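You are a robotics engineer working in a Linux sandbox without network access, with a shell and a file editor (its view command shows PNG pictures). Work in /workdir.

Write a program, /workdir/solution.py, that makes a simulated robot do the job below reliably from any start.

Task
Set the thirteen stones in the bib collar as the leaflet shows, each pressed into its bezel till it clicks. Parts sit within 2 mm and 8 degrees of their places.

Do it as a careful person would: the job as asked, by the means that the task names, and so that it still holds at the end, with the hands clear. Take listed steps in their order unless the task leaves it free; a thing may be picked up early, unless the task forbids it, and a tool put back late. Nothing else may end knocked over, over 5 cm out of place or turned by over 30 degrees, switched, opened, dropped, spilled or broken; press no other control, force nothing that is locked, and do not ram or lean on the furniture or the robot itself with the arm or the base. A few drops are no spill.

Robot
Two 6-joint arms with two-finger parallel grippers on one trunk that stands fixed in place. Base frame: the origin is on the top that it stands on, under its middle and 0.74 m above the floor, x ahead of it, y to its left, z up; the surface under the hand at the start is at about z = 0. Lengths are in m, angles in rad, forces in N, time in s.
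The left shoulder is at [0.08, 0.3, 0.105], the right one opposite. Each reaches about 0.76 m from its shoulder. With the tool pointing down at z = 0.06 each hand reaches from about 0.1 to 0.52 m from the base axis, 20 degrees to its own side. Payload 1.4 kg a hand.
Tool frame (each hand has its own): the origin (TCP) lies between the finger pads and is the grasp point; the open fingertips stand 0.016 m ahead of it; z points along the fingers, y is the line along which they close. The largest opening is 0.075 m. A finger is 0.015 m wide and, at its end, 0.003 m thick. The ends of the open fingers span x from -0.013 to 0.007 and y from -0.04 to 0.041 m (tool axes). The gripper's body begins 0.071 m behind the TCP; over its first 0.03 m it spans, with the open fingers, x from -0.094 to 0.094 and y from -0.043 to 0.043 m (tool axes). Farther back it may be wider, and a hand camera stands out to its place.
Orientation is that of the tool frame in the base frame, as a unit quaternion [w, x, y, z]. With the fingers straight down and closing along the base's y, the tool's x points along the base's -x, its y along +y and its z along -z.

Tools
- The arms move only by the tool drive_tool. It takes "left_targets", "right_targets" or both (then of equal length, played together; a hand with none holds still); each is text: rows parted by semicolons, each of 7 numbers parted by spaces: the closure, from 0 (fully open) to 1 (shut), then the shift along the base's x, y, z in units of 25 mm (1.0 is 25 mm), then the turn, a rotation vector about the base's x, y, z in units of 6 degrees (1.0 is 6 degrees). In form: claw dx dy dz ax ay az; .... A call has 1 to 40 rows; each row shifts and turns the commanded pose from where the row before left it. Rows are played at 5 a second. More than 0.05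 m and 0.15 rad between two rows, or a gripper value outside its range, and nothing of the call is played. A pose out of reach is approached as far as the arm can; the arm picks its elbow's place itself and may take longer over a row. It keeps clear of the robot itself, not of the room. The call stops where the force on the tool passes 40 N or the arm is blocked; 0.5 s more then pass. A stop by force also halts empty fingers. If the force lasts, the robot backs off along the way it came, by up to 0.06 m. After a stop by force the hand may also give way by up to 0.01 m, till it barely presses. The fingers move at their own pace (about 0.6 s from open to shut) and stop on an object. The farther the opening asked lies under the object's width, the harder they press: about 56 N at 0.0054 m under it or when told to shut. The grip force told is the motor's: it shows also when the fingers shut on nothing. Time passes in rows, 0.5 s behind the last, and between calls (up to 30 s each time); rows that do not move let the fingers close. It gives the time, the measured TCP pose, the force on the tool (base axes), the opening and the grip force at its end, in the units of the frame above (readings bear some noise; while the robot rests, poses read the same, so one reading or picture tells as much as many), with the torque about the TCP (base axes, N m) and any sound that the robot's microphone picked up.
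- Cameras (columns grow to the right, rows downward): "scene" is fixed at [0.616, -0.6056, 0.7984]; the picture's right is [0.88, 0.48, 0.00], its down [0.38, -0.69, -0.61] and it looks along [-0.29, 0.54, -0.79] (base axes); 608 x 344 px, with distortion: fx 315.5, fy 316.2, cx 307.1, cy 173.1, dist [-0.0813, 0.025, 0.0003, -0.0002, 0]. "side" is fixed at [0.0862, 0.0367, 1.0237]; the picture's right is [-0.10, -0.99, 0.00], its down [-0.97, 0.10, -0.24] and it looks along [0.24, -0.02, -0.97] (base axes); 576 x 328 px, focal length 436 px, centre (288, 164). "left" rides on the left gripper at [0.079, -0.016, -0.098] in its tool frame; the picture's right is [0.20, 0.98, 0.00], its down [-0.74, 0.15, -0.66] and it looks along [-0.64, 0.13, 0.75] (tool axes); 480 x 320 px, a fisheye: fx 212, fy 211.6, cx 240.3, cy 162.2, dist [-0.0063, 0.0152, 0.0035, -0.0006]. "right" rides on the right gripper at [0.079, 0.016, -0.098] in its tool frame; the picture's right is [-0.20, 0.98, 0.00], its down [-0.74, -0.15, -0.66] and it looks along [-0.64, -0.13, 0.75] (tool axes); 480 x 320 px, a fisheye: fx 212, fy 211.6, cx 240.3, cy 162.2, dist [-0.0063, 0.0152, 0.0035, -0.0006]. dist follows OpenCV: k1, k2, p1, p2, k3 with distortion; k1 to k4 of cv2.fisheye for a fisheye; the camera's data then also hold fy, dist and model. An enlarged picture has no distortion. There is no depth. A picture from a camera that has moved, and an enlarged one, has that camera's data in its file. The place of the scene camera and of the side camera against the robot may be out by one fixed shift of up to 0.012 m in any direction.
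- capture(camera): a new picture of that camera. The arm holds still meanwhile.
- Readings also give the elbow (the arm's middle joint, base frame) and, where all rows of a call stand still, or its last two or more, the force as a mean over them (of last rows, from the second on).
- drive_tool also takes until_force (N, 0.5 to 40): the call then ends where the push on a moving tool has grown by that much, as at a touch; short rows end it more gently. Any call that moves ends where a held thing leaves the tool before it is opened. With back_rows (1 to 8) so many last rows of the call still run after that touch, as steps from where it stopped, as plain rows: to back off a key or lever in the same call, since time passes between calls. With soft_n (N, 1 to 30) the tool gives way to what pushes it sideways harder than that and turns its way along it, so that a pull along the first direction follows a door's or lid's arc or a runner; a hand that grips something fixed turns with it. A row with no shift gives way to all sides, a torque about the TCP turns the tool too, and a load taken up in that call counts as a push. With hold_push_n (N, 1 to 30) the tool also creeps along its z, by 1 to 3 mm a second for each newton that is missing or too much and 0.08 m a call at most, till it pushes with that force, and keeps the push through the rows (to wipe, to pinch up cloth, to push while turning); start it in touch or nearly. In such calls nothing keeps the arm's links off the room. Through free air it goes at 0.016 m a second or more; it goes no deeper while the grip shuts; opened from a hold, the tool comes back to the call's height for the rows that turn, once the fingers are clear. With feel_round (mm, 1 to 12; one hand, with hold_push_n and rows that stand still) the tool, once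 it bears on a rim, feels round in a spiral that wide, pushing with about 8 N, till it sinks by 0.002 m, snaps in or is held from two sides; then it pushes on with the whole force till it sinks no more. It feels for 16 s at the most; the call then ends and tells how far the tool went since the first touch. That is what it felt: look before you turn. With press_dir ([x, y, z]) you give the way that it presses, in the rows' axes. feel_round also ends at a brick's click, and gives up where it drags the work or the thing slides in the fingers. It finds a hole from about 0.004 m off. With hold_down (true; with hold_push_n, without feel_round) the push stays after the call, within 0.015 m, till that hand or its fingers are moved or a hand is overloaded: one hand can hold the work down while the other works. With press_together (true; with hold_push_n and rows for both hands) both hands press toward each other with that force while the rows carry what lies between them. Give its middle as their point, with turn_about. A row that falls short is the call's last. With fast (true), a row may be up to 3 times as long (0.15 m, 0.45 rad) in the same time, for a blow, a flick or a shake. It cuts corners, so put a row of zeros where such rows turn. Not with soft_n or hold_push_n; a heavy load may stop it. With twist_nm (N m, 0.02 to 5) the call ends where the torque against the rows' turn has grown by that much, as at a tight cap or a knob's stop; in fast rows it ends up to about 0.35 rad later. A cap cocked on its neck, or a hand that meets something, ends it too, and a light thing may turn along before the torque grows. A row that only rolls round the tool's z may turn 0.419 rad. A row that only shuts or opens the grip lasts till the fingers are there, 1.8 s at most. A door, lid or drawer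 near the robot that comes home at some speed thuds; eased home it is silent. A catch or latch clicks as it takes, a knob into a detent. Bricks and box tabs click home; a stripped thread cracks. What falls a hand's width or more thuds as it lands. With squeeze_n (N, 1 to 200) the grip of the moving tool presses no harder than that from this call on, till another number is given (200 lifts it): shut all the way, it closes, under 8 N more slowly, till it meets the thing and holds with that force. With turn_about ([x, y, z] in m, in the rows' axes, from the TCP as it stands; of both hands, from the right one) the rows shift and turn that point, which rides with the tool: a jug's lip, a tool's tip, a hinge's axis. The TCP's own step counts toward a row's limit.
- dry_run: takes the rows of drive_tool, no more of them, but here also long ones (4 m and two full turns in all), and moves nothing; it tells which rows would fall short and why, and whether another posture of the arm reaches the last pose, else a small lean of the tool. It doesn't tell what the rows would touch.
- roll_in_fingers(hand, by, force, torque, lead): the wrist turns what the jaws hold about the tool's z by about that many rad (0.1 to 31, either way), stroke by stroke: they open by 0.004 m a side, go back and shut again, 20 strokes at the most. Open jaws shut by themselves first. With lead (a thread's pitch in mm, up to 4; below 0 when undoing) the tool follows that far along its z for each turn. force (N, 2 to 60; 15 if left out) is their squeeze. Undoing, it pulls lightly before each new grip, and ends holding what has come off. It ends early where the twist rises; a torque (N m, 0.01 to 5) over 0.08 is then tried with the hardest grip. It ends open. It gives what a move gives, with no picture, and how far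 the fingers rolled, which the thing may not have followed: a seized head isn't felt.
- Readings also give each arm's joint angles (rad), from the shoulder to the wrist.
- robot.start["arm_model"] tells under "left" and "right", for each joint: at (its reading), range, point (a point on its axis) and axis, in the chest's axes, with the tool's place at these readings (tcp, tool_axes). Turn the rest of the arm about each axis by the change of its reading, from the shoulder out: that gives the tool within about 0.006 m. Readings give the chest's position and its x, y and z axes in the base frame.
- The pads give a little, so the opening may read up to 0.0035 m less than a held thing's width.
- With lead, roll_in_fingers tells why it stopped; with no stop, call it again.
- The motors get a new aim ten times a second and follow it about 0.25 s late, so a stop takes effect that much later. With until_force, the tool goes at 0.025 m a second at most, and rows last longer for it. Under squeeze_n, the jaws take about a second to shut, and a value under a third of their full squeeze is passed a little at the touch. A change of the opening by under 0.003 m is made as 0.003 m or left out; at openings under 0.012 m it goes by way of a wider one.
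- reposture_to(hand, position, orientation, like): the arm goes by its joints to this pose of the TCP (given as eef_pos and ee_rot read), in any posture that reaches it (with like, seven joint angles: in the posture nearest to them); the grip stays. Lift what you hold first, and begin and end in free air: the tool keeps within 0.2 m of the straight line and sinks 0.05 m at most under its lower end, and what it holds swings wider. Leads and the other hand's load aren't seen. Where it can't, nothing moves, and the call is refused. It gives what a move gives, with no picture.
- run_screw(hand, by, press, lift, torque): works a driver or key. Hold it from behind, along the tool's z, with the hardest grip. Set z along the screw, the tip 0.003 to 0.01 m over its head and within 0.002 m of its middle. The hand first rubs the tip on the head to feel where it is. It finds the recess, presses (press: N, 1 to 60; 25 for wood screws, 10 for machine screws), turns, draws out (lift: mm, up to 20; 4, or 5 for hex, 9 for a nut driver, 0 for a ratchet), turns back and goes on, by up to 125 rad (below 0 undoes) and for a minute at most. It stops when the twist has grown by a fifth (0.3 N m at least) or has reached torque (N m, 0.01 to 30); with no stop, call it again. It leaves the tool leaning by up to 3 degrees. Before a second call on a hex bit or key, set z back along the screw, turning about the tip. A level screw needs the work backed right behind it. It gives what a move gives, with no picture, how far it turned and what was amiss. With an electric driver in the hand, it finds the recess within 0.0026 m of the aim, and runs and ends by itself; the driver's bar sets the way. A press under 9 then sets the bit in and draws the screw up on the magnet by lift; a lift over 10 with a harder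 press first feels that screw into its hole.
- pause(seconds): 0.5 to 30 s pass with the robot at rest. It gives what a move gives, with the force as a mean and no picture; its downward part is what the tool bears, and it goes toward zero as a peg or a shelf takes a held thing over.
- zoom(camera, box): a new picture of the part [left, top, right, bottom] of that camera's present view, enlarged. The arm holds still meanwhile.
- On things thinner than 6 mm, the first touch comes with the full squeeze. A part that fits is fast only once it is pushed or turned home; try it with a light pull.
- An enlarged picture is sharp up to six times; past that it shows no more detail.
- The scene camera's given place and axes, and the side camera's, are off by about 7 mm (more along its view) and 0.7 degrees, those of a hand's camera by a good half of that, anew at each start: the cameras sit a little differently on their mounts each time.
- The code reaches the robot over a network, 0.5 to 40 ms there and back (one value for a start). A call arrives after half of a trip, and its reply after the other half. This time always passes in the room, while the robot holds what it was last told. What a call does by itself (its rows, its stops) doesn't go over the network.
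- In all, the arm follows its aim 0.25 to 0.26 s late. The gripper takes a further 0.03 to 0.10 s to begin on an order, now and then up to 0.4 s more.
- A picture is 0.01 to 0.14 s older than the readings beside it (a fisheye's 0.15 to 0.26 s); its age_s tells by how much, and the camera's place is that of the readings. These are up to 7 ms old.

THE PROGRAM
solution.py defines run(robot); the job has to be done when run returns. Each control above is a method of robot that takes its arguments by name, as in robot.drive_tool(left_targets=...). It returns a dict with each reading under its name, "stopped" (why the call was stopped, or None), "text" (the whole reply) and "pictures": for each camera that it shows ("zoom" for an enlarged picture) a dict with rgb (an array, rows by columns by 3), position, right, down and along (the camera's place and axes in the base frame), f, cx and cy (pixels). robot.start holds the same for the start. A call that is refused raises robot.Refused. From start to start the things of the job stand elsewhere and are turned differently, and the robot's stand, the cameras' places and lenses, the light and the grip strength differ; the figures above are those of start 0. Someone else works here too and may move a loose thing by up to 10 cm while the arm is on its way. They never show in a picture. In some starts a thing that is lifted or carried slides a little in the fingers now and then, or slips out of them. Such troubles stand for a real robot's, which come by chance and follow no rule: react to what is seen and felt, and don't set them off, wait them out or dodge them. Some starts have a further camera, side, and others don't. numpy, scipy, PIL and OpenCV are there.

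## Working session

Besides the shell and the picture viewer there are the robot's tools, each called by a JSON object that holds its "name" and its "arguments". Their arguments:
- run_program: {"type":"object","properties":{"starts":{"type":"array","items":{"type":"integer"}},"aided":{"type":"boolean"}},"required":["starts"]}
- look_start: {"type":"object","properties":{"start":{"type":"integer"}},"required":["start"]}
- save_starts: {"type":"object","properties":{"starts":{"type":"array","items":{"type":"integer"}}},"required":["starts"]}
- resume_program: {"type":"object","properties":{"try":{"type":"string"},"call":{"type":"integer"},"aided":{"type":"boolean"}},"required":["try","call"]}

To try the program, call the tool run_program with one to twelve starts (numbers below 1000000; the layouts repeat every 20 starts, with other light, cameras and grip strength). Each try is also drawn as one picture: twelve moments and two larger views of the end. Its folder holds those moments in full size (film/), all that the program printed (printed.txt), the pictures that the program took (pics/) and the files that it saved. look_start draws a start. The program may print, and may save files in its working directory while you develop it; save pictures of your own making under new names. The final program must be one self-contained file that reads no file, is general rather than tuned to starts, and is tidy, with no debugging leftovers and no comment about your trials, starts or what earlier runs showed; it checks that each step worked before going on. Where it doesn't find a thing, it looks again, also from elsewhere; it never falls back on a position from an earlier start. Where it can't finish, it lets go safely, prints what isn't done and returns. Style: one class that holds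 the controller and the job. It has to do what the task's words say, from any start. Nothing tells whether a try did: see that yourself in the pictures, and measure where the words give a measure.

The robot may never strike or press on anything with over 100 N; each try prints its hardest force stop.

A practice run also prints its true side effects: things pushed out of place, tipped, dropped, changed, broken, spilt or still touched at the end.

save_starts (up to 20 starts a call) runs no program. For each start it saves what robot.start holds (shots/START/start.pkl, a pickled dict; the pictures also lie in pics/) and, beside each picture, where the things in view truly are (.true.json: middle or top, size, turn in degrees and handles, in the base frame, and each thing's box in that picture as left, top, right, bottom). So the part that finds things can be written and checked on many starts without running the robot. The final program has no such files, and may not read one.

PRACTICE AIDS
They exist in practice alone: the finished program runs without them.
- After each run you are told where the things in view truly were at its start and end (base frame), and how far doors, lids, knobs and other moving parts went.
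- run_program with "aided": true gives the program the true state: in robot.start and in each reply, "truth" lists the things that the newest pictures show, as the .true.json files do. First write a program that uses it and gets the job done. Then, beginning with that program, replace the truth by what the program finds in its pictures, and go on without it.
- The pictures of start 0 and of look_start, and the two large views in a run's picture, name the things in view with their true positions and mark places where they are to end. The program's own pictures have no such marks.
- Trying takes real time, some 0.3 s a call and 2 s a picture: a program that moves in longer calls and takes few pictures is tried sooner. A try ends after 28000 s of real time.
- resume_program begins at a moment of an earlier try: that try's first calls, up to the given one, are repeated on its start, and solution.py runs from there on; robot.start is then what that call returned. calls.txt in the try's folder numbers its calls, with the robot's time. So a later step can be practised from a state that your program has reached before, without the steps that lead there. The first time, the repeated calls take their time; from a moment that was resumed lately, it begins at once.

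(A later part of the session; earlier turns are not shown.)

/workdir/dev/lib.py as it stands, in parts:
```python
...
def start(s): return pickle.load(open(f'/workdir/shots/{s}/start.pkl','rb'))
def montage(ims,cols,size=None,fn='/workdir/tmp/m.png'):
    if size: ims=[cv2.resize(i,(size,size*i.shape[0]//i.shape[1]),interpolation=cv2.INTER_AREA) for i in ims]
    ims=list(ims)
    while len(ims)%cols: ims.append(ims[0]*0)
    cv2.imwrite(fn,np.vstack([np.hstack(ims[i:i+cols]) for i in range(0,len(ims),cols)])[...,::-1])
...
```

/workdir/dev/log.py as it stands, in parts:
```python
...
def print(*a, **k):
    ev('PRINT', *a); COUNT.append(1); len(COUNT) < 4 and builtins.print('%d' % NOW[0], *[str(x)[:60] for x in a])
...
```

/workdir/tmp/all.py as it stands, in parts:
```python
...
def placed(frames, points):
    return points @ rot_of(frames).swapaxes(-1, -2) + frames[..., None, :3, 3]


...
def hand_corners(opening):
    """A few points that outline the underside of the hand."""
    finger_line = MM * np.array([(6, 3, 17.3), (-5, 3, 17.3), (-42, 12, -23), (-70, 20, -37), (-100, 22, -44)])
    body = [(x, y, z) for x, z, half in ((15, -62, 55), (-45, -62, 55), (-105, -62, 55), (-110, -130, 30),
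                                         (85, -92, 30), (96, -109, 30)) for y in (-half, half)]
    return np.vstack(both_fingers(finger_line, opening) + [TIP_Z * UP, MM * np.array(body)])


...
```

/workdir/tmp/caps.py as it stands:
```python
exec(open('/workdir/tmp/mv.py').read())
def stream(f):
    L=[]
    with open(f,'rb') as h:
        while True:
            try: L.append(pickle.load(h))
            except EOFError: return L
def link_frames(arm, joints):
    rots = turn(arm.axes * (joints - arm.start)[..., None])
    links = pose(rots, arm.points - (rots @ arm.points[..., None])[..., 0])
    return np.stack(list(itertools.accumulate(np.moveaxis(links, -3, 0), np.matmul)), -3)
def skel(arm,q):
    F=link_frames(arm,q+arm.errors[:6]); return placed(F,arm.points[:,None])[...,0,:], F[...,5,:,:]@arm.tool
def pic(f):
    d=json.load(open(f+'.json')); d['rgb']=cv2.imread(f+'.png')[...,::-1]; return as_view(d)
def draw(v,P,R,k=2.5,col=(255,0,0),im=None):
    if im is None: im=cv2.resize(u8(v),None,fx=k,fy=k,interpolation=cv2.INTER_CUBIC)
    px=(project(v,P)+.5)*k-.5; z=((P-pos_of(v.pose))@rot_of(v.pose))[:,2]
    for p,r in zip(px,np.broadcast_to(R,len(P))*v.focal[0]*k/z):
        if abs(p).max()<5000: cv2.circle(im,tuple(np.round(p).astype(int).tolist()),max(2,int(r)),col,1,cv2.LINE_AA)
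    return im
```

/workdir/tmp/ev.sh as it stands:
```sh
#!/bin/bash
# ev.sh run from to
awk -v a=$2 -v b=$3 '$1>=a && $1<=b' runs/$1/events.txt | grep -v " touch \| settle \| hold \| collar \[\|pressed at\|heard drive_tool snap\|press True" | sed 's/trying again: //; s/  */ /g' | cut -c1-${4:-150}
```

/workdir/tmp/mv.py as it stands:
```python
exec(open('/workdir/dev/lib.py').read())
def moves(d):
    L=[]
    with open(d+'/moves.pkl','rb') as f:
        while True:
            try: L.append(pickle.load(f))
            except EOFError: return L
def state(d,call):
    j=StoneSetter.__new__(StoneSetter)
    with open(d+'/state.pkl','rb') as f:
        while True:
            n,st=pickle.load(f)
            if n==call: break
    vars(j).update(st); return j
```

View /workdir/tmp/m.png

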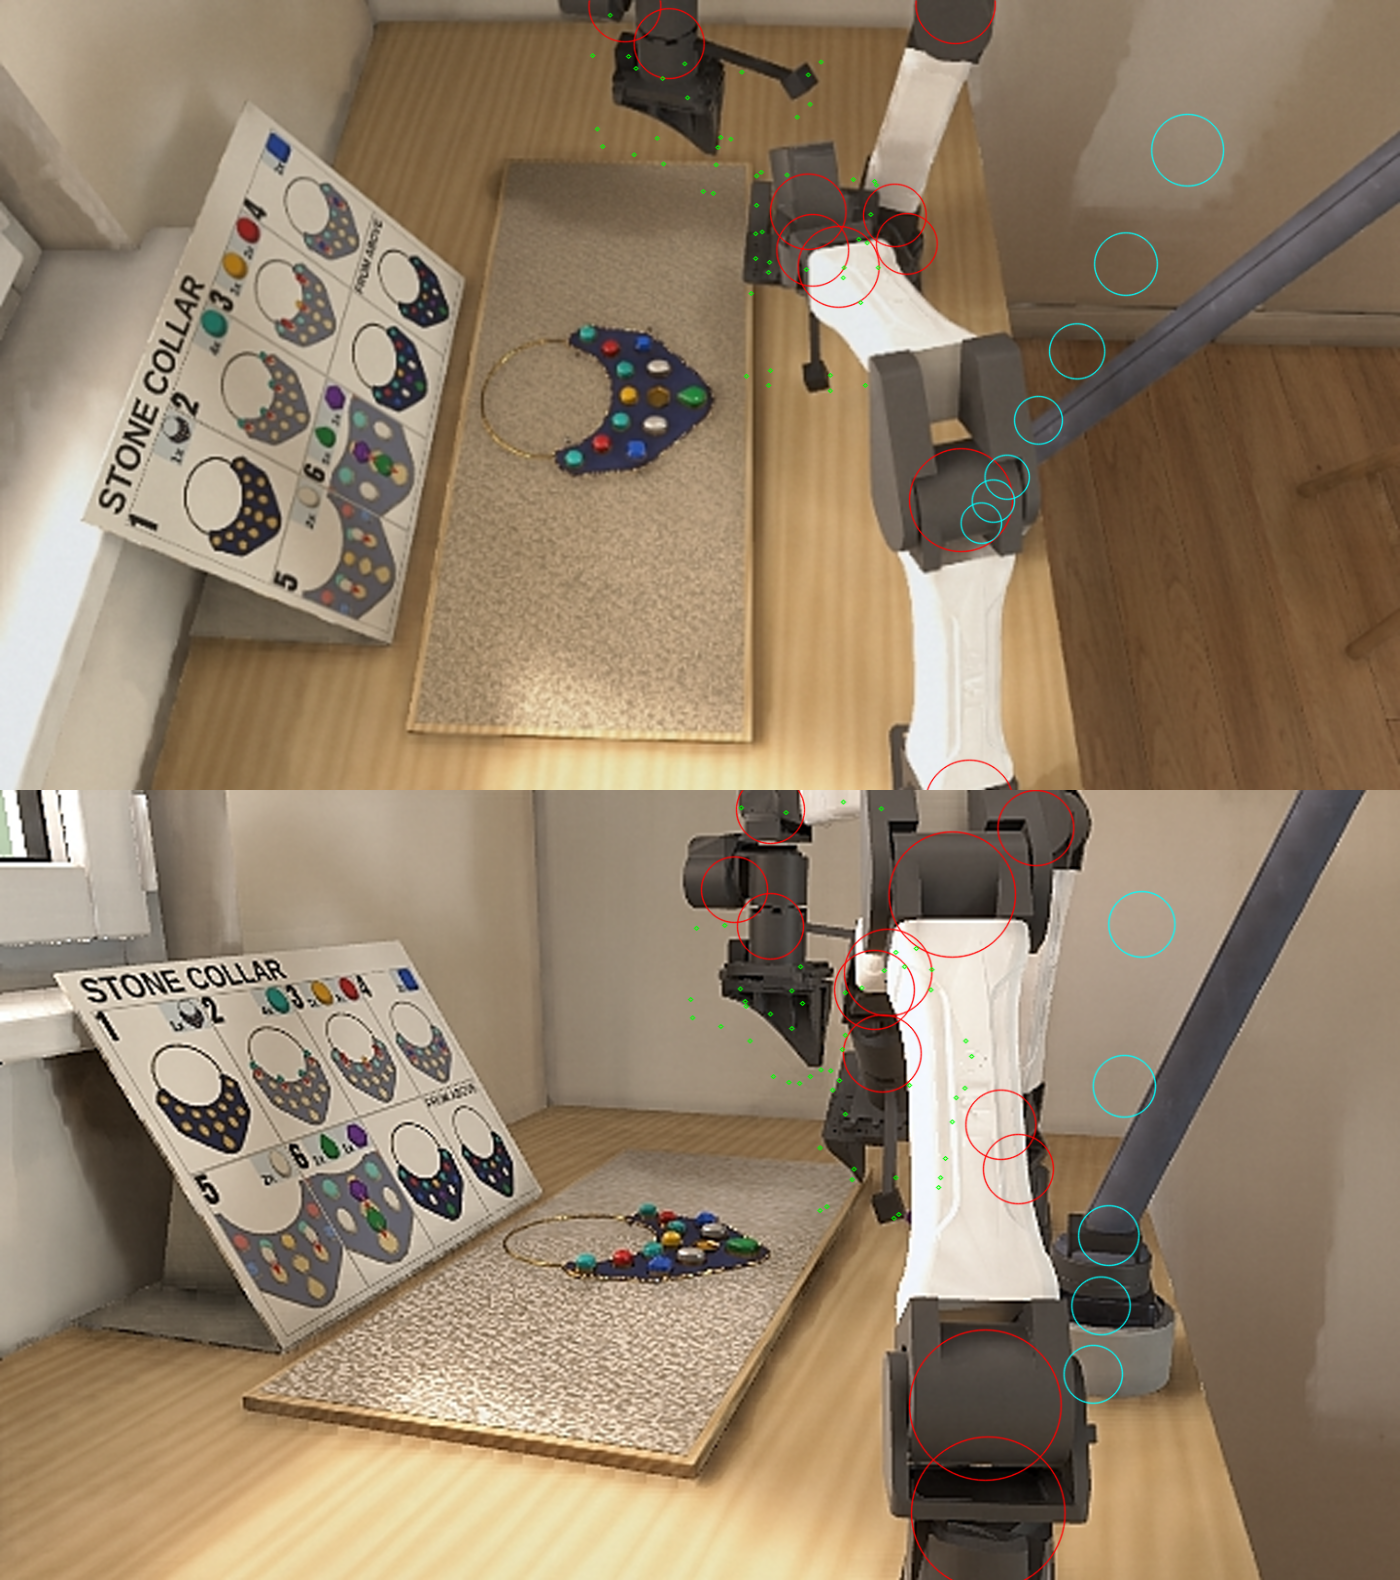

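```bash
cd /workdir; python3 - <<'E'
exec(open('/workdir/tmp/caps.py').read())
F=stream('runs/035_start53/fails.pkl')[0]
print(F['text']); print(np.degrees(F['path'][-8:]).round(1), len(F['path']))
a,b=F['arms']
for q in (a.joints,F['path'][-1]):
    S,T=skel(a,q); S2,T2=skel(b,b.joints)
    H=hand_corners(.075); A=placed(T,H);B=placed(T2,H); d=norm(A[:,None]-B,axis=-1); i,j=np.unravel_index(d.argmin(),d.shape); print(d.min(),H[i],H[j])
D=stream('runs/035_start53/dry.pkl')
for d in [d for d in D if 566<d['call']<600]: print(d['call'],d['h'],np.degrees(d['postures'][-1]).round(),d['ok'],d['text'][:230])
E
```

```text
clock: 917.2
left_eef_pos: [0.1671, -0.2514, 0.0604]
left_ee_rot: [0.265, 0.677, 0.615, -0.305]
left_force: [0.9, -0.5, 0.2]
left_moment: [-0.04, -0.01, -0.01]
left_width: 0.0745
left_grip_force: 0.0
left_joint angles: [1.316, 0.632, 0.0, 1.424, 0.286, 1.299, -0.236]
left_elbow: [0.1039, 0.13, 0.3179]
right_eef_pos: [0.2627, -0.343, 0.158]
right_ee_rot: [-0.014, 0.101, 0.995, -0.002]
right_force: [0.2, 0.8, 0.1]
right_moment: [0.02, -0.01, 0.01]
right_width: 0.0047
right_grip_force: 0.0
right_joint angles: [-0.204, -0.049, 0.0, 1.749, 1.47, 1.578, 0.0]
right_elbow: [0.0669, -0.3009, 0.3689]
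left joints allow a turn about the tool's z of: [1.745, -2.269]
chest position: [0.0001, 0.0, 0.105]
chest axes: [[1.0, 0.0, 0.0], [0.0, 1.0, 0.0], [0.0, 0.0, 1.0]]
stops so far: 1
stopped in row 28 (left hand): the arm was blocked (arm near the other arm); the commanded pose is now the measured one
[[ 73.6  35.6  81.1  18.6  74.6 -13.2]
 [ 75.5  36.5  80.7  17.1  74.3 -13.4]
 [ 76.6  37.   80.5  16.2  74.1 -13.6]
 [ 77.   37.2  80.4  16.   74.1 -13.6]
 [ 77.   38.   82.8  13.5  74.1 -13.6]
 [ 77.   38.8  84.3  11.1  74.1 -13.6]
 [ 77.   38.8  84.3  11.1  74.1 -13.6]
 [ 77.   38.8  84.3  11.1  74.1 -13.6]] 28
0.050220770506612215 [-0.105  0.055 -0.062] [ 0.015  0.055 -0.062]
0.05929735314294993 [-0.1    0.059 -0.044] [0.006 0.041 0.017]
569 right [ -1.  -2. 131.  73.  90.   1.] False right hand would fall short: row 19 (row 19: the arm would meet the robot's body; short by 0.011 m and 0.0 rad; another posture of the arm reaches the last pose)
570 right [  7.  -2. 131.  73.  92.  -5.] False right hand would fall short: row 16, 17 (row 16: the arm would meet the robot's body; short by 0.004 m and 0.0 rad; another posture of the arm reaches the last pose)
572 left [ 76.  57.  40.  53.  69. -30.] False left hand would fall short: row 24, 25, 26, 27, 32, 33 (row 24: the arm would meet the other arm; short by 0.006 m and 0.017 rad; no clear posture reaches the last pose from here; it does with the tool turned by [-0.227, -0.07, 0.
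573 left [ 77.  38.  84.  11.  74. -14.] True every row is in reach
580 right [ -1.  -2. 131.  73.  90.   1.] True every row is in reach
584 right [ -1.  -2. 131.  73.  90.   1.] True every row is in reach
587 right [ 20. -32. 151.  62.  90. -40.] False right hand would fall short: row 19, 20, 24, 25, 30, 36, 37 (row 19: the arm would meet the robot's body; short by 0.018 m and 0.0 rad; no clear posture reaches the last pose from here; it does with the tool turned by [-0.122, 0.5
588 right [ 20. -32. 151.  62.  90. -40.] False right hand would fall short: row 19, 20, 24, 25 (row 19: the arm would meet the robot's body; short by 0.018 m and 0.0 rad; no clear posture reaches the last pose from here; it does with the tool turned by [-0.122, 0.506, 0.0] rad
589 right [-17. -33. 152.  63.  90.  43.] False right hand would fall short: row 18, 19, 23, 24, 29, 35 (row 18: the arm would meet the robot's body; short by 0.024 m and 0.0 rad; no clear posture reaches the last pose from here; it does with the tool turned by [0.07, 0.244, 0.
590 right [-17. -33. 152.  63.  90.  43.] False right hand would fall short: row 18, 19, 23, 24 (row 18: the arm would meet the robot's body; short by 0.024 m and 0.0 rad; no clear posture reaches the last pose from here; it does with the tool turned by [-0.262, 0.454, 0.017] r
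591 right [  1. -27. 149.  60.  90.   2.] False right hand would fall short: row 13, 14, 18, 19, 30, 31 (row 13: the arm would meet the robot's body; short by 0.033 m and 0.0 rad; no clear posture reaches the last pose from here; it does with the tool turned by [-0.367, 0.384, 
592 right [  1. -27. 149.  60.  90.   2.] False right hand would fall short: row 13, 14, 18, 19 (row 13: the arm would meet the robot's body; short by 0.033 m and 0.0 rad; no clear posture reaches the last pose from here; it does with the tool turned by [-0.367, 0.384, 0.017] r
593 right [ 31. -45. 155.  71.  89. -88.] False right hand would fall short: row 22, 23, 24, 25, 26, 27, 28, 29, 30, 31, 32, 33, 34, 35, 36, 37, 38, 39, 40 (row 22: the arm would meet the robot's body; short by 0.015 m and 0.0 rad; no clear posture reaches the last pose from he
594 right [ 31. -45. 155.  71.  89. -88.] False right hand would fall short: row 22, 23, 24, 25, 26, 27, 28, 29, 30, 31, 32, 33, 34, 35, 36, 37, 38, 39, 40 (row 22: the arm would meet the robot's body; short by 0.015 m and 0.0 rad; no clear posture reaches the last pose from he
595 right [ 32. -45. 155.  71.  89. -87.] False right hand would fall short: row 22, 23, 24, 25, 26, 27, 28, 29, 30, 31, 32, 33, 34, 35, 36, 37, 38, 39, 40 (row 22: the arm would meet the robot's body; short by 0.015 m and 0.0 rad; no clear posture reaches the last pose from he
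596 right [ 32. -45. 155.  71.  89. -87.] False right hand would fall short: row 22, 23, 24, 25, 26, 27, 28, 29, 30, 31, 32, 33, 34, 35, 36, 37, 38, 39, 40 (row 22: the arm would meet the robot's body; short by 0.015 m and 0.0 rad; no clear posture reaches the last pose from he
597 right [ 29. -45. 155.  71.  89. -90.] False right hand would fall short: row 22, 23, 24, 25, 26, 27, 28, 29, 30, 31, 32, 33, 34, 35, 36, 37, 38, 39, 40 (row 22: the arm would meet the robot's body; short by 0.015 m and 0.0 rad; no clear posture reaches the last pose from he
598 right [ 29. -45. 155.  71.  89. -90.] False right hand would fall short: row 22, 23, 24, 25, 26, 27, 28, 29, 30, 31, 32, 33, 34, 35, 36, 37, 38, 39, 40 (row 22: the arm would meet the robot's body; short by 0.015 m and 0.0 rad; no clear posture reaches the last pose from he
599 right [ 24. -26. 149.  63.  93. -35.] False right hand would fall short: row 18, 19, 24, 29, 36 (row 18: the arm would meet the robot's body; short by 0.013 m and 0.0 rad; no clear posture reaches the last pose from here; it does with the tool turned by [-0.227, 0.14, 0.0] 
```

```bash
cd /workdir; python3 - <<'E'
L=[l.split() for l in open('runs/034_start51/calls.txt')]
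ab={'drive_tool':'D','zoom':'z','dry_run':'?','reposture_to':'R','capture':'c'}
print([l[:2] for l in L if l[3]=='reposture_to'])
L=[l.split() for l in open('runs/034_start53/calls.txt')]
print([l[:2] for l in L if l[3]=='reposture_to']); print(''.join(ab[l[3]] for l in L[590:604]))
E
cat runs/034_start51/printed.txt
cat > solution.py <<'E'
def run(robot):
    print(robot.start['text'])
    for c in ('scene','side'):
        try: robot.capture(camera=c)
        except robot.Refused: pass
E
```

```text
[['1', '0.8'], ['2', '1.6'], ['259', '435.9'], ['610', '956.8']]
[['1', '1.3'], ['2', '2.0'], ['569', '902.0'], ['601', '932.5'], ['716', '1037.3'], ['975', '1364.4'], ['980', '1369.0'], ['1212', '1667.9'], ['1217', '1672.5']]
????????DDR?Dz
trying again: stopped in row 21 (right hand): the arm was blocked; the commanded pose is now the measured one
trying again: no teal stone is in sight
trying again: the right arm fell short
all thirteen stones clicked home
```

{"name": "resume_program", "arguments": {"try": "034_start51", "call": 257}}

```text
start 51: the program ran to its end; ended at 434 s after 2 calls; force stops 0; side effects: none; picture: runs/036_start51/film.png
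truly, at the start (base frame, m): teal round stone middle [0.49, 0.13, 0.018], turned -142.0 degrees; teal round stone middle [0.34, 0.168, 0.018], turned -116.0 degrees; teal round stone middle [0.402, -0.247, 0.018], turned 75.0 degrees; teal round stone middle [0.187, -0.026, 0.007], turned 81.0 degrees; red round stone middle [0.433, -0.377, 0.006], turned -81.0 degrees; red round stone middle [0.359, -0.192, 0.018], turned 103.0 degrees; yellow round stone middle [0.371, 0.207, 0.018], turned -93.0 degrees; purple hexagon stone middle [0.207, -0.223, 0.011], turned 90.0 degrees; green drop stone middle [0.298, 0.301, 0.018], turned -98.0 degrees; white oval stone middle [0.41, 0.268, 0.018], turned -165.0 degrees; blue square stone middle [0.363, -0.378, 0.006], turned -63.0 degrees; blue square stone middle [0.235, -0.175, 0.018], turned -52.0 degrees; beige project board middle [0.365, -0.02, 0.009], turned -90.0 degrees; bib collar middle [0.378, -0.02, 0.015], turned -90.0 degrees; leaflet middle [0.623, -0.02, 0.133], turned -90.0 degrees
truly, at the end (base frame, m): teal round stone middle [0.351, 0.012, 0.021], turned -129.0 degrees; teal round stone middle [0.394, 0.056, 0.021], turned -58.0 degrees; teal round stone middle [0.187, -0.026, 0.007], turned 81.0 degrees; yellow round stone middle [0.371, 0.207, 0.018], turned -93.0 degrees; purple hexagon stone middle [0.207, -0.223, 0.011], turned 90.0 degrees; green drop stone middle [0.298, 0.301, 0.018], turned -98.0 degrees; white oval stone middle [0.41, 0.268, 0.018], turned -165.0 degrees; white oval stone middle [0.23, 0.152, 0.018], turned -111.0 degrees; blue square stone middle [0.363, -0.378, 0.006], turned -63.0 degrees; bib collar middle [0.379, -0.018, 0.015], turned -90.0 degrees; beige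 project board middle [0.365, -0.02, 0.009], turned -90.0 degrees
clock: 433.6
left_eef_pos: [0.2647, 0.3484, 0.1584]
left_ee_rot: [-0.006, -0.097, 0.995, 0.02]
left_force: [-0.1, 0.0, -0.7]
left_mean force: [0.25, 0.0, -0.17]
left_moment: [0.02, 0.0, 0.0]
left_width: 0.0053
left_grip_force: 0.0
left_joint angles: [-0.199, -0.056, 0.0, 1.749, 1.456, 1.611, -0.005]
left_elbow: [0.0651, 0.301, 0.369]
right_eef_pos: [0.4359, -0.4616, 0.3477]
right_ee_rot: [0.523, -0.132, 0.805, 0.246]
right_force: [-1.3, 3.2, -3.5]
right_mean force: [-1.83, 5.06, -5.0]
right_moment: [0.0, 0.0, -0.03]
right_width: 0.075
right_grip_force: 0.0
right_joint angles: [-0.761, 0.466, 0.0, 0.627, 1.52, 0.394, -0.728]
right_elbow: [0.1601, -0.3959, 0.341]
right joints allow a turn about the tool's z of: [0.349, -1.222]
chest position: [-0.0, 0.0002, 0.105]
chest axes: [[1.0, 0.0, 0.0], [0.0, 1.0, 0.0], [0.0, 0.0, 1.0]]
stops so far: 1
```

{"name": "resume_program", "arguments": {"try": "034_start53", "call": 599}}

```text
start 53: the program ran to its end; ended at 930 s after 2 calls; force stops 0; side effects: none; picture: runs/037_start53/film.png
truly, at the start (base frame, m): teal round stone middle [0.419, -0.246, 0.018], turned 86.0 degrees; teal round stone middle [0.431, 0.104, 0.018], turned 100.0 degrees; teal round stone middle [0.49, -0.298, 0.018], turned -179.0 degrees; teal round stone middle [0.28, 0.231, 0.006], turned 59.0 degrees; red round stone middle [0.359, -0.474, 0.006], turned 44.0 degrees; red round stone middle [0.364, -0.321, 0.018], turned 43.0 degrees; yellow round stone middle [0.482, 0.008, 0.018], turned 88.0 degrees; purple hexagon stone middle [0.149, -0.296, 0.006], turned -121.0 degrees; green drop stone middle [0.312, 0.081, 0.018], turned 61.0 degrees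; white oval stone middle [0.445, 0.161, 0.018], turned 44.0 degrees; white oval stone middle [0.197, 0.067, 0.006], turned -19.0 degrees; blue square stone middle [0.344, -0.432, 0.018], turned -81.0 degrees; blue square stone middle [0.193, -0.177, 0.006], turned 151.0 degrees; beige project board middle [0.365, -0.12, 0.009], turned -90.0 degrees; bib collar middle [0.378, -0.12, 0.015], turned -90.0 degrees; leaflet middle [0.636, -0.069, 0.133], turned -91.0 degrees
truly, at the end (base frame, m): teal round stone middle [0.35, -0.152, 0.021], turned 100.0 degrees; teal round stone middle [0.349, -0.091, 0.021], turned 44.0 degrees; teal round stone middle [0.394, -0.195, 0.021], turned 105.0 degrees; teal round stone middle [0.39, -0.045, 0.021], turned 48.0 degrees; red round stone middle [0.368, -0.178, 0.021], turned 136.0 degrees; red round stone middle [0.365, -0.064, 0.021], turned 44.0 degrees; yellow round stone middle [0.344, -0.121, 0.021], turned 103.0 degrees; purple hexagon stone middle [0.149, -0.296, 0.006], turned -121.0 degrees; green drop stone middle [0.28, -0.123, 0.021], turned -87.0 degrees; white oval stone middle [0.314, -0.088, 0.021], turned 95.0 degrees; white oval stone middle [0.315, -0.156, 0.021], turned -90.0 degrees; blue square stone middle [0.33, -0.059, 0.021], turned -88.0 degrees; blue square stone middle [0.333, -0.185, 0.021], turned 2.0 degrees; bib collar middle [0.377, -0.121, 0.015], turned -89.0 degrees; beige project board middle [0.365, -0.12, 0.009], turned -90.0 degrees
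clock: 930.2
left_eef_pos: [0.2608, 0.3425, 0.1575]
left_ee_rot: [-0.014, -0.096, 0.995, -0.022]
left_force: [0.9, -0.2, -0.8]
left_moment: [-0.06, -0.01, -0.02]
left_width: 0.0751
left_grip_force: 0.1
left_joint angles: [-0.23, -0.052, 0.0, 1.752, 1.473, 1.532, -0.038]
left_elbow: [0.066, 0.301, 0.3689]
right_eef_pos: [0.1675, -0.295, 0.0569]
right_ee_rot: [-0.086, -0.541, 0.835, -0.047]
right_force: [-0.4, 0.6, -0.7]
right_moment: [-0.01, 0.01, 0.02]
right_width: 0.0295
right_grip_force: 0.1
right_joint angles: [0.478, -0.36, 0.0, 2.442, 1.22, 1.681, -0.663]
right_elbow: [-0.005, -0.3331, 0.3518]
right joints allow a turn about the tool's z of: [0.175, -0.873]
chest position: [0.0001, 0.0, 0.105]
chest axes: [[1.0, 0.0, 0.0], [0.0, 1.0, 0.0], [0.0, 0.0, 1.0]]
stops so far: 2
stopped in row 20 (right hand): the arm was blocked (arm near the robot's body); the commanded pose is now the measured one
```

{"name": "resume_program", "arguments": {"try": "034_start51", "call": 256}}

```text
start 51: the program ran to its end; ended at 433 s after 2 calls; force stops 0; side effects: none; picture: runs/038_start51/film.png
truly, at the start (base frame, m): teal round stone middle [0.49, 0.13, 0.018], turned -142.0 degrees; teal round stone middle [0.34, 0.168, 0.018], turned -116.0 degrees; teal round stone middle [0.402, -0.247, 0.018], turned 75.0 degrees; teal round stone middle [0.187, -0.026, 0.007], turned 81.0 degrees; red round stone middle [0.433, -0.377, 0.006], turned -81.0 degrees; red round stone middle [0.359, -0.192, 0.018], turned 103.0 degrees; yellow round stone middle [0.371, 0.207, 0.018], turned -93.0 degrees; purple hexagon stone middle [0.207, -0.223, 0.011], turned 90.0 degrees; green drop stone middle [0.298, 0.301, 0.018], turned -98.0 degrees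; white oval stone middle [0.41, 0.268, 0.018], turned -165.0 degrees; blue square stone middle [0.363, -0.378, 0.006], turned -63.0 degrees; blue square stone middle [0.235, -0.175, 0.018], turned -52.0 degrees; beige project board middle [0.365, -0.02, 0.009], turned -90.0 degrees; bib collar middle [0.378, -0.02, 0.015], turned -90.0 degrees; leaflet middle [0.623, -0.02, 0.133], turned -90.0 degrees
truly, at the end (base frame, m): teal round stone middle [0.351, 0.012, 0.021], turned -129.0 degrees; teal round stone middle [0.394, 0.056, 0.021], turned -58.0 degrees; teal round stone middle [0.187, -0.026, 0.007], turned 81.0 degrees; yellow round stone middle [0.371, 0.207, 0.018], turned -93.0 degrees; purple hexagon stone middle [0.207, -0.223, 0.011], turned 90.0 degrees; green drop stone middle [0.298, 0.301, 0.018], turned -98.0 degrees; white oval stone middle [0.41, 0.268, 0.018], turned -165.0 degrees; white oval stone middle [0.23, 0.152, 0.018], turned -111.0 degrees; blue square stone middle [0.363, -0.378, 0.006], turned -63.0 degrees; bib collar middle [0.379, -0.018, 0.015], turned -90.0 degrees; beige project board middle [0.365, -0.02, 0.009], turned -90.0 degrees
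clock: 432.4
left_eef_pos: [0.2647, 0.3484, 0.1584]
left_ee_rot: [-0.006, -0.097, 0.995, 0.02]
left_force: [-0.1, 0.0, -0.8]
left_moment: [0.02, 0.02, -0.02]
left_width: 0.0053
left_grip_force: 0.1
left_joint angles: [-0.199, -0.056, 0.0, 1.749, 1.456, 1.611, -0.005]
left_elbow: [0.065, 0.301, 0.369]
right_eef_pos: [0.4377, -0.4612, 0.3463]
right_ee_rot: [0.522, -0.132, 0.805, 0.248]
right_force: [-2.5, 2.5, -3.7]
right_moment: [-0.01, 0.04, -0.03]
right_width: 0.075
right_grip_force: 0.1
right_joint angles: [-0.757, 0.464, 0.0, 0.637, 1.508, 0.394, -0.723]
right_elbow: [0.161, -0.395, 0.341]
right joints allow a turn about the tool's z of: [2.967, -1.222]
chest position: [-0.0, 0.0002, 0.105]
chest axes: [[1.0, 0.0, 0.0], [0.0, 1.0, 0.0], [0.0, 0.0, 1.0]]
stops so far: 1
```

```bash
cd /workdir; tmp/ev.sh 035_start51 80 330; cat src/45_stone.py | sed -n 1,75p
```

```text
121 215 survey [('ye', 1.9), ('gr', 1.9), ('wh', 1.7), ('te', 1.8), ('wh', 1.5), ('te', 1.7), ('wh', 1.2), ('wh', 1.2), ('wh', 1.2), ('wh', 1.2), ('wh
121 215 ===== (82, 66) teal
143 251 inspect [344.7 174. 18. ] tilt 0 worth [0.84] err [4.7 6. 0. ] yaw 0 truetilt 0
144 251 pick left seating tilt 0 w 15.5 level True cost 0.00 [ 26. 22. 100. 59. 92. -1.]
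151 264 picked w 14.3 sup [0.8, 0.73] off [-0.4 0. 0.4]
162 279 ===== (82, 22) teal
183 320 inspect [495.5 137.8 18. ] tilt 0 worth [0.82] err [5.5 7.8 0. ] yaw 0 truetilt 0
184 320 pick left seating tilt 0 w 15.6 level True cost 0.28 [ 17. 44. 65. 71. 92. 103.]
192 338 picked w 14.6 sup [0.78, 0.53] off [ 0.6 0. -0.2]
204 359 ===== (82, -22) teal
228 390 inspect [ 406.4 -243.9 18. ] tilt 0 worth [0.84] err [4.4 3.1 0. ] yaw 0 truetilt 0
229 390 pick right seating tilt 0 w 15.6 level True cost 0.00 [ 7. 28. 91. 60. 87. 6.]
236 403 picked w 14.6 sup [0.83, 0.79] off [-0.3 0. -0.4]
247 418 ===== (82, -66) teal
266 455 PRINT no teal stone is in sight
284 483 PRINT no teal stone is in sight
301 502 inspect [190.2 -20.9 7.7] tilt 136 worth [0.85, 1.01] err [3.2 5.1 0.7] yaw 0 truetilt 136
302 502 pick right deep tilt 0 w 15.6 level True cost 0.58 [ 58. 15. 111. 53. 87. 54.]
309 520 picked w 14.6 sup [0.95, 0.9] off [-0.3 0. -0.1]
311 524 put right [ 335.6 -160.7 30.3] tool 44 stone 92
325 542 inspect [ 348.1 -152.1 19.8] tilt 90 worth [1.04, 1.05] err [ 3.1 3.9 -0.2] yaw 0 truetilt 90
326 542 pick right deep tilt -10 w 15.6 level True cost 0.60 [27. 32. 88. 70. 87. -4.]


# ---------------------------------------------------------------- seeing a stone

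CLOSE_CELL = 0.15 * MM
CLOSE_SIZE = 384
VIEW_SLACK = 1 * MM
HEIGHT_SLACK = 3 * MM
SURE = 1.25
EDGE_WAYS = circle(np.arange(24) * 15 * DEG)


def close_up(view, target, colour):
    """A view straight at the target at a fixed scale, with a map of the stone's edges for each direction."""
    ahead = target - pos_of(view.pose)
    right = unit(np.cross(view.pose[:3, 1], ahead))
    rot = np.c_[right, np.cross(unit(ahead), right), unit(ahead)]
    across = (np.arange(CLOSE_SIZE) - CLOSE_SIZE / 2) * CLOSE_CELL
    rgb = sample(view.rgb, project(view, target + across[:, None] * rot[:, 0] + across[:, None, None] * rot[:, 1]))
    return Record(rgb=rgb, pose=pose(rot, pos_of(view.pose)), focal=np.full(2, norm(ahead) / CLOSE_CELL),
                  centre=np.full(2, CLOSE_SIZE / 2), model=None, dist=None, edges=edge_maps(rgb, colour))


def edge_maps(rgb, colour):
    """From 0 to 1: a sharp edge, or one with the stone's colour behind it. NaN where nothing is seen."""
    unseen = np.isnan(rgb[..., 0])
    hidden = cv2.dilate(unseen.astype(np.uint8), np.ones((5, 5), np.uint8)) > 0
    filler = blurred(np.nan_to_num(rgb), 3) / (blurred(np.float32(~unseen), 3)[..., None] + 1e-4)
    rgb = np.where(unseen[..., None], filler, rgb)
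    light = np.log(rgb.mean(2) + 15)
    tint = chroma(rgb) @ np.float32(unit(COLOURS[colour] - BACKGROUND))
    sharp_worth, tint_worth, tint_floor = (1.0, 0.6, 0.005) if colour == "white" else (0.6, 1.0, 0.025)
    cells = np.stack(np.meshgrid(*[np.arange(-10, 11)] * 2), -1)
    maps = []
    for way in EDGE_WAYS:
        out, along = cells @ way, cells @ [-way[1], way[0]]
        kernels = [out * np.exp(-0.5 * (out / width)**2 - 0.5 * (along / 3.5)**2) for width in (0.9, 1.3, 2.4)]
        fine, middle, broad = (kernel / (kernel * out).sum() for kernel in kernels)
        across = np.uint8((np.abs(out) < 4.5) & (np.abs(along) < 0.7))

        def ridge(slope, floor):
            return slope**2 / (slope**2 + floor**2) * (slope / (cv2.dilate(slope, across) + 1e-9))**4
        sharp = np.abs(cv2.filter2D(light, -1, fine - broad))
        grain = np.median(np.r_[sharp[::4, ::4][~hidden[::4, ::4]], 0.0])
        maps.append(np.maximum(sharp_worth * ridge(sharp, 3 * grain + 0.001),
                               tint_worth * ridge(cv2.filter2D(tint, -1, -middle).clip(0), tint_floor)))
    return np.where(hidden, np.nan, maps).astype(np.float32)


def stone_edges(view, shape, stone, count):
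    """Pixels along a stone's outline and its foot's rim, if that shows; their normals and their places in space."""
    corners = placed(stone, BODIES[shape])
    marks = np.c_[project(view, corners), corners]
    parts = [(marks, count)]
    if unit(pos_of(view.pose) - pos_of(stone)) @ stone[:3, 2] < -0.3:
        parts.append((marks[:len(OUTLINES[shape])], count // 2))
    hulls = [(part[cv2.convexHull(np.float32(part[:, :2]), returnPoints=False)[:, 0]], n) for part, n in parts]
    marks, normals = map(np.vstack, zip(*(along_outline(hull, n) for hull, n in hulls)))
    facing = np.round(np.arctan2(normals[:, 1], normals[:, 0]) / (15 * DEG)).astype(int) % len(EDGE_WAYS)
    return marks[:, :2], normals, facing, marks[:, 2:]


def edge_profiles(close, pixels, normals, facing, places):
    at = np.clip(pixels[:, None] + normals[:, None] * places[:, None], 0, CLOSE_SIZE - 1)
    at[..., 1] += CLOSE_SIZE * facing[:, None]
    return sample(close.edges.reshape(-1, CLOSE_SIZE), at)


def foot_roughness(close, shape, stone):
    """How unevenly lit the place of a stone's flat foot is; infinite where that can't be seen."""
    inside = hull_mask(close.rgb.shape, [project(close, placed(stone, lifted(0.78 * OUTLINES[shape], -6 * MM)))]) > 0.5
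    light = np.log(blurred(close.rgb.mean(2), 2) + 15)
    rows, columns = np.nonzero(inside & np.isfinite(light))
    if unit(pos_of(close.pose) - pos_of(stone)) @ stone[:3, 2] > -0.3 or len(rows) < 500:
        return np.inf
```

{"name": "resume_program", "arguments": {"try": "034_start51", "call": 255}}

```text
start 51: the program ran to its end; ended at 431 s after 2 calls; force stops 0; side effects: none; picture: runs/039_start51/film.png
truly, at the start (base frame, m): teal round stone middle [0.49, 0.13, 0.018], turned -142.0 degrees; teal round stone middle [0.34, 0.168, 0.018], turned -116.0 degrees; teal round stone middle [0.402, -0.247, 0.018], turned 75.0 degrees; teal round stone middle [0.187, -0.026, 0.007], turned 81.0 degrees; red round stone middle [0.433, -0.377, 0.006], turned -81.0 degrees; red round stone middle [0.359, -0.192, 0.018], turned 103.0 degrees; yellow round stone middle [0.371, 0.207, 0.018], turned -93.0 degrees; purple hexagon stone middle [0.207, -0.223, 0.011], turned 90.0 degrees; green drop stone middle [0.298, 0.301, 0.018], turned -98.0 degrees; white oval stone middle [0.41, 0.268, 0.018], turned -165.0 degrees; blue square stone middle [0.363, -0.378, 0.006], turned -63.0 degrees; blue square stone middle [0.235, -0.175, 0.018], turned -52.0 degrees; beige project board middle [0.365, -0.02, 0.009], turned -90.0 degrees; bib collar middle [0.378, -0.02, 0.015], turned -90.0 degrees; leaflet middle [0.623, -0.02, 0.133], turned -90.0 degrees
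truly, at the end (base frame, m): teal round stone middle [0.351, 0.012, 0.021], turned -129.0 degrees; teal round stone middle [0.394, 0.056, 0.021], turned -58.0 degrees; teal round stone middle [0.187, -0.026, 0.007], turned 81.0 degrees; yellow round stone middle [0.371, 0.207, 0.018], turned -93.0 degrees; purple hexagon stone middle [0.207, -0.223, 0.011], turned 90.0 degrees; green drop stone middle [0.298, 0.301, 0.018], turned -98.0 degrees; white oval stone middle [0.41, 0.268, 0.018], turned -165.0 degrees; white oval stone middle [0.23, 0.152, 0.018], turned -111.0 degrees; blue square stone middle [0.363, -0.378, 0.006], turned -63.0 degrees; bib collar middle [0.379, -0.018, 0.015], turned -90.0 degrees; beige project board middle [0.365, -0.02, 0.009], turned -90.0 degrees
clock: 430.9
left_eef_pos: [0.2647, 0.3483, 0.1584]
left_ee_rot: [-0.006, -0.097, 0.995, 0.02]
left_force: [-0.1, 0.0, -0.8]
left_moment: [0.02, 0.02, -0.02]
left_width: 0.0053
left_grip_force: 0.1
left_joint angles: [-0.197, -0.056, 0.0, 1.749, 1.456, 1.611, -0.005]
left_elbow: [0.065, 0.301, 0.369]
right_eef_pos: [0.4077, -0.492, 0.346]
right_ee_rot: [0.5, -0.017, 0.836, 0.226]
right_force: [0.8, -3.3, 2.6]
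right_moment: [0.03, 0.01, 0.01]
right_width: 0.075
right_grip_force: 0.1
right_joint angles: [-0.855, 0.4, 0.0, 0.703, 1.487, 0.487, -0.557]
right_elbow: [0.141, -0.393, 0.348]
right joints allow a turn about the tool's z of: [2.793, -1.396]
the right forearm leant on something, up to 10 N
chest position: [-0.0, 0.0002, 0.105]
chest axes: [[1.0, 0.0, 0.0], [0.0, 1.0, 0.0], [0.0, 0.0, 1.0]]
stops so far: 1
stopped in row 21 (right hand): the arm was blocked; the commanded pose is now the measured one
```

```bash
cd /workdir; sed -n 246,260p runs/034_start51/calls.txt | tr '\n' ';'; ls runs/039_start51/pics; python3 - <<'E'
exec(open('/workdir/dev/lib.py').read())
import glob
fs=sorted(glob.glob('runs/039_start51/pics/00[1-9]*.png'))
ims=[cv2.resize(cv2.imread(f)[...,::-1],(700,396),interpolation=cv2.INTER_CUBIC) for f in fs]
montage(ims,2)
E
```

```text
246 415.2 s drive_tool;247 417.2 s drive_tool;248 418.9 s drive_tool;249 420.3 s drive_tool;250 421.8 s drive_tool;251 421.9 s dry_run;252 426.1 s drive_tool;253 426.1 s zoom;254 426.2 s dry_run;255 430.9 s drive_tool;256 432.4 s drive_tool;257 433.6 s drive_tool;258 435.1 s drive_tool;259 435.9 s reposture_to;260 441.8 s drive_tool;293_scene.json
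293_scene.png
294_side.json
294_side.pngTraceback (most recent call last):
  File "<stdin>", line 5, in <module>
  File "<string>", line 11, in montage
    return _nx.concatenate(arrs, 0, dtype=dtype, casting=casting)
           ~~~~~~~~~~~~~~~^^^^^^^^^^^^^^^^^^^^^^^^^^^^^^^^^^^^^^^
ValueError: need at least one array to concatenate
```

View /workdir/tmp/m.png

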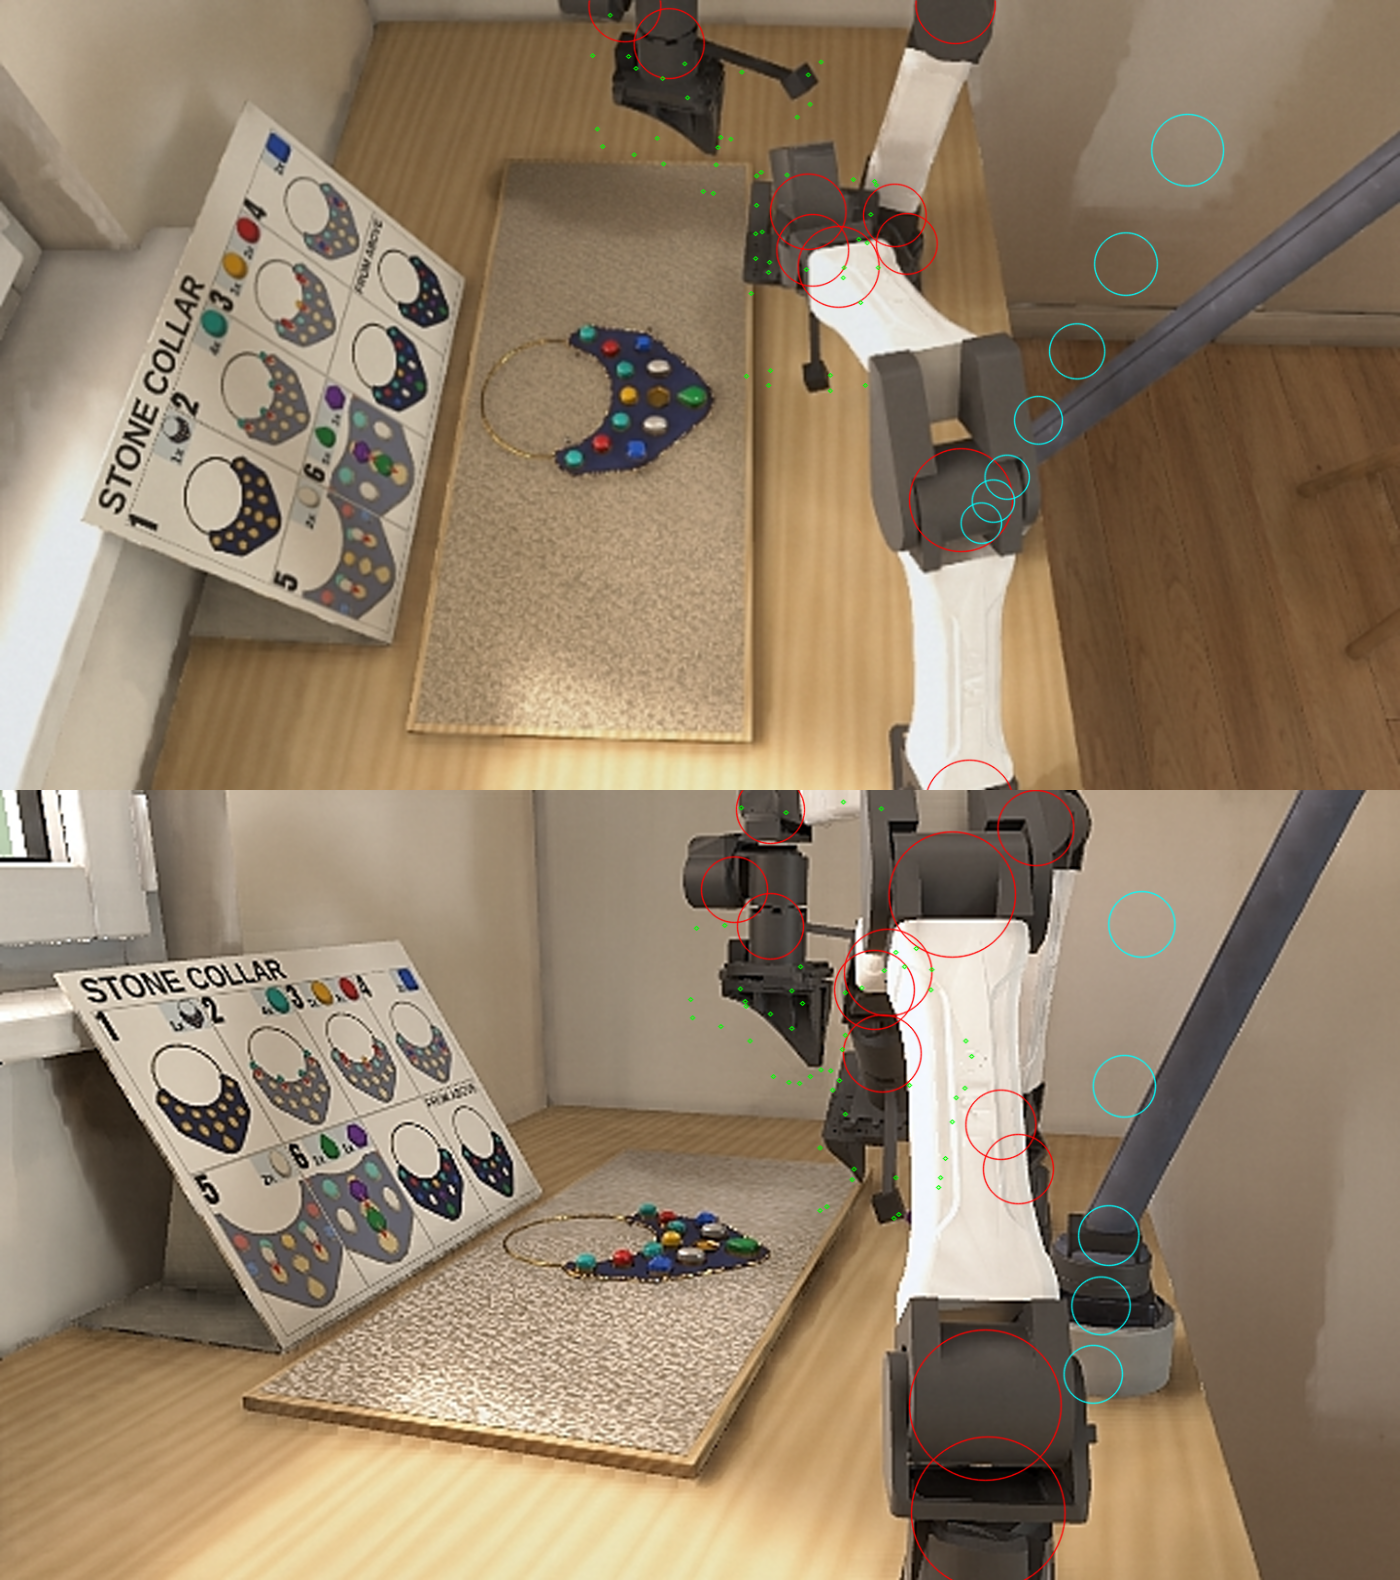

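```bash
cd /workdir
python3 - <<'E'
exec(open('/workdir/dev/lib.py').read())
import glob
fs=sorted(glob.glob('runs/039_start51/pics/29*.png'))
ims=[cv2.resize(cv2.imread(f)[...,::-1],(700,396),interpolation=cv2.INTER_CUBIC) for f in fs]
montage(ims,2)
E
grep -l leant runs/*/printed.txt runs/*/events.txt 2>/dev/null
```

```text
runs/039_start51/printed.txt
```

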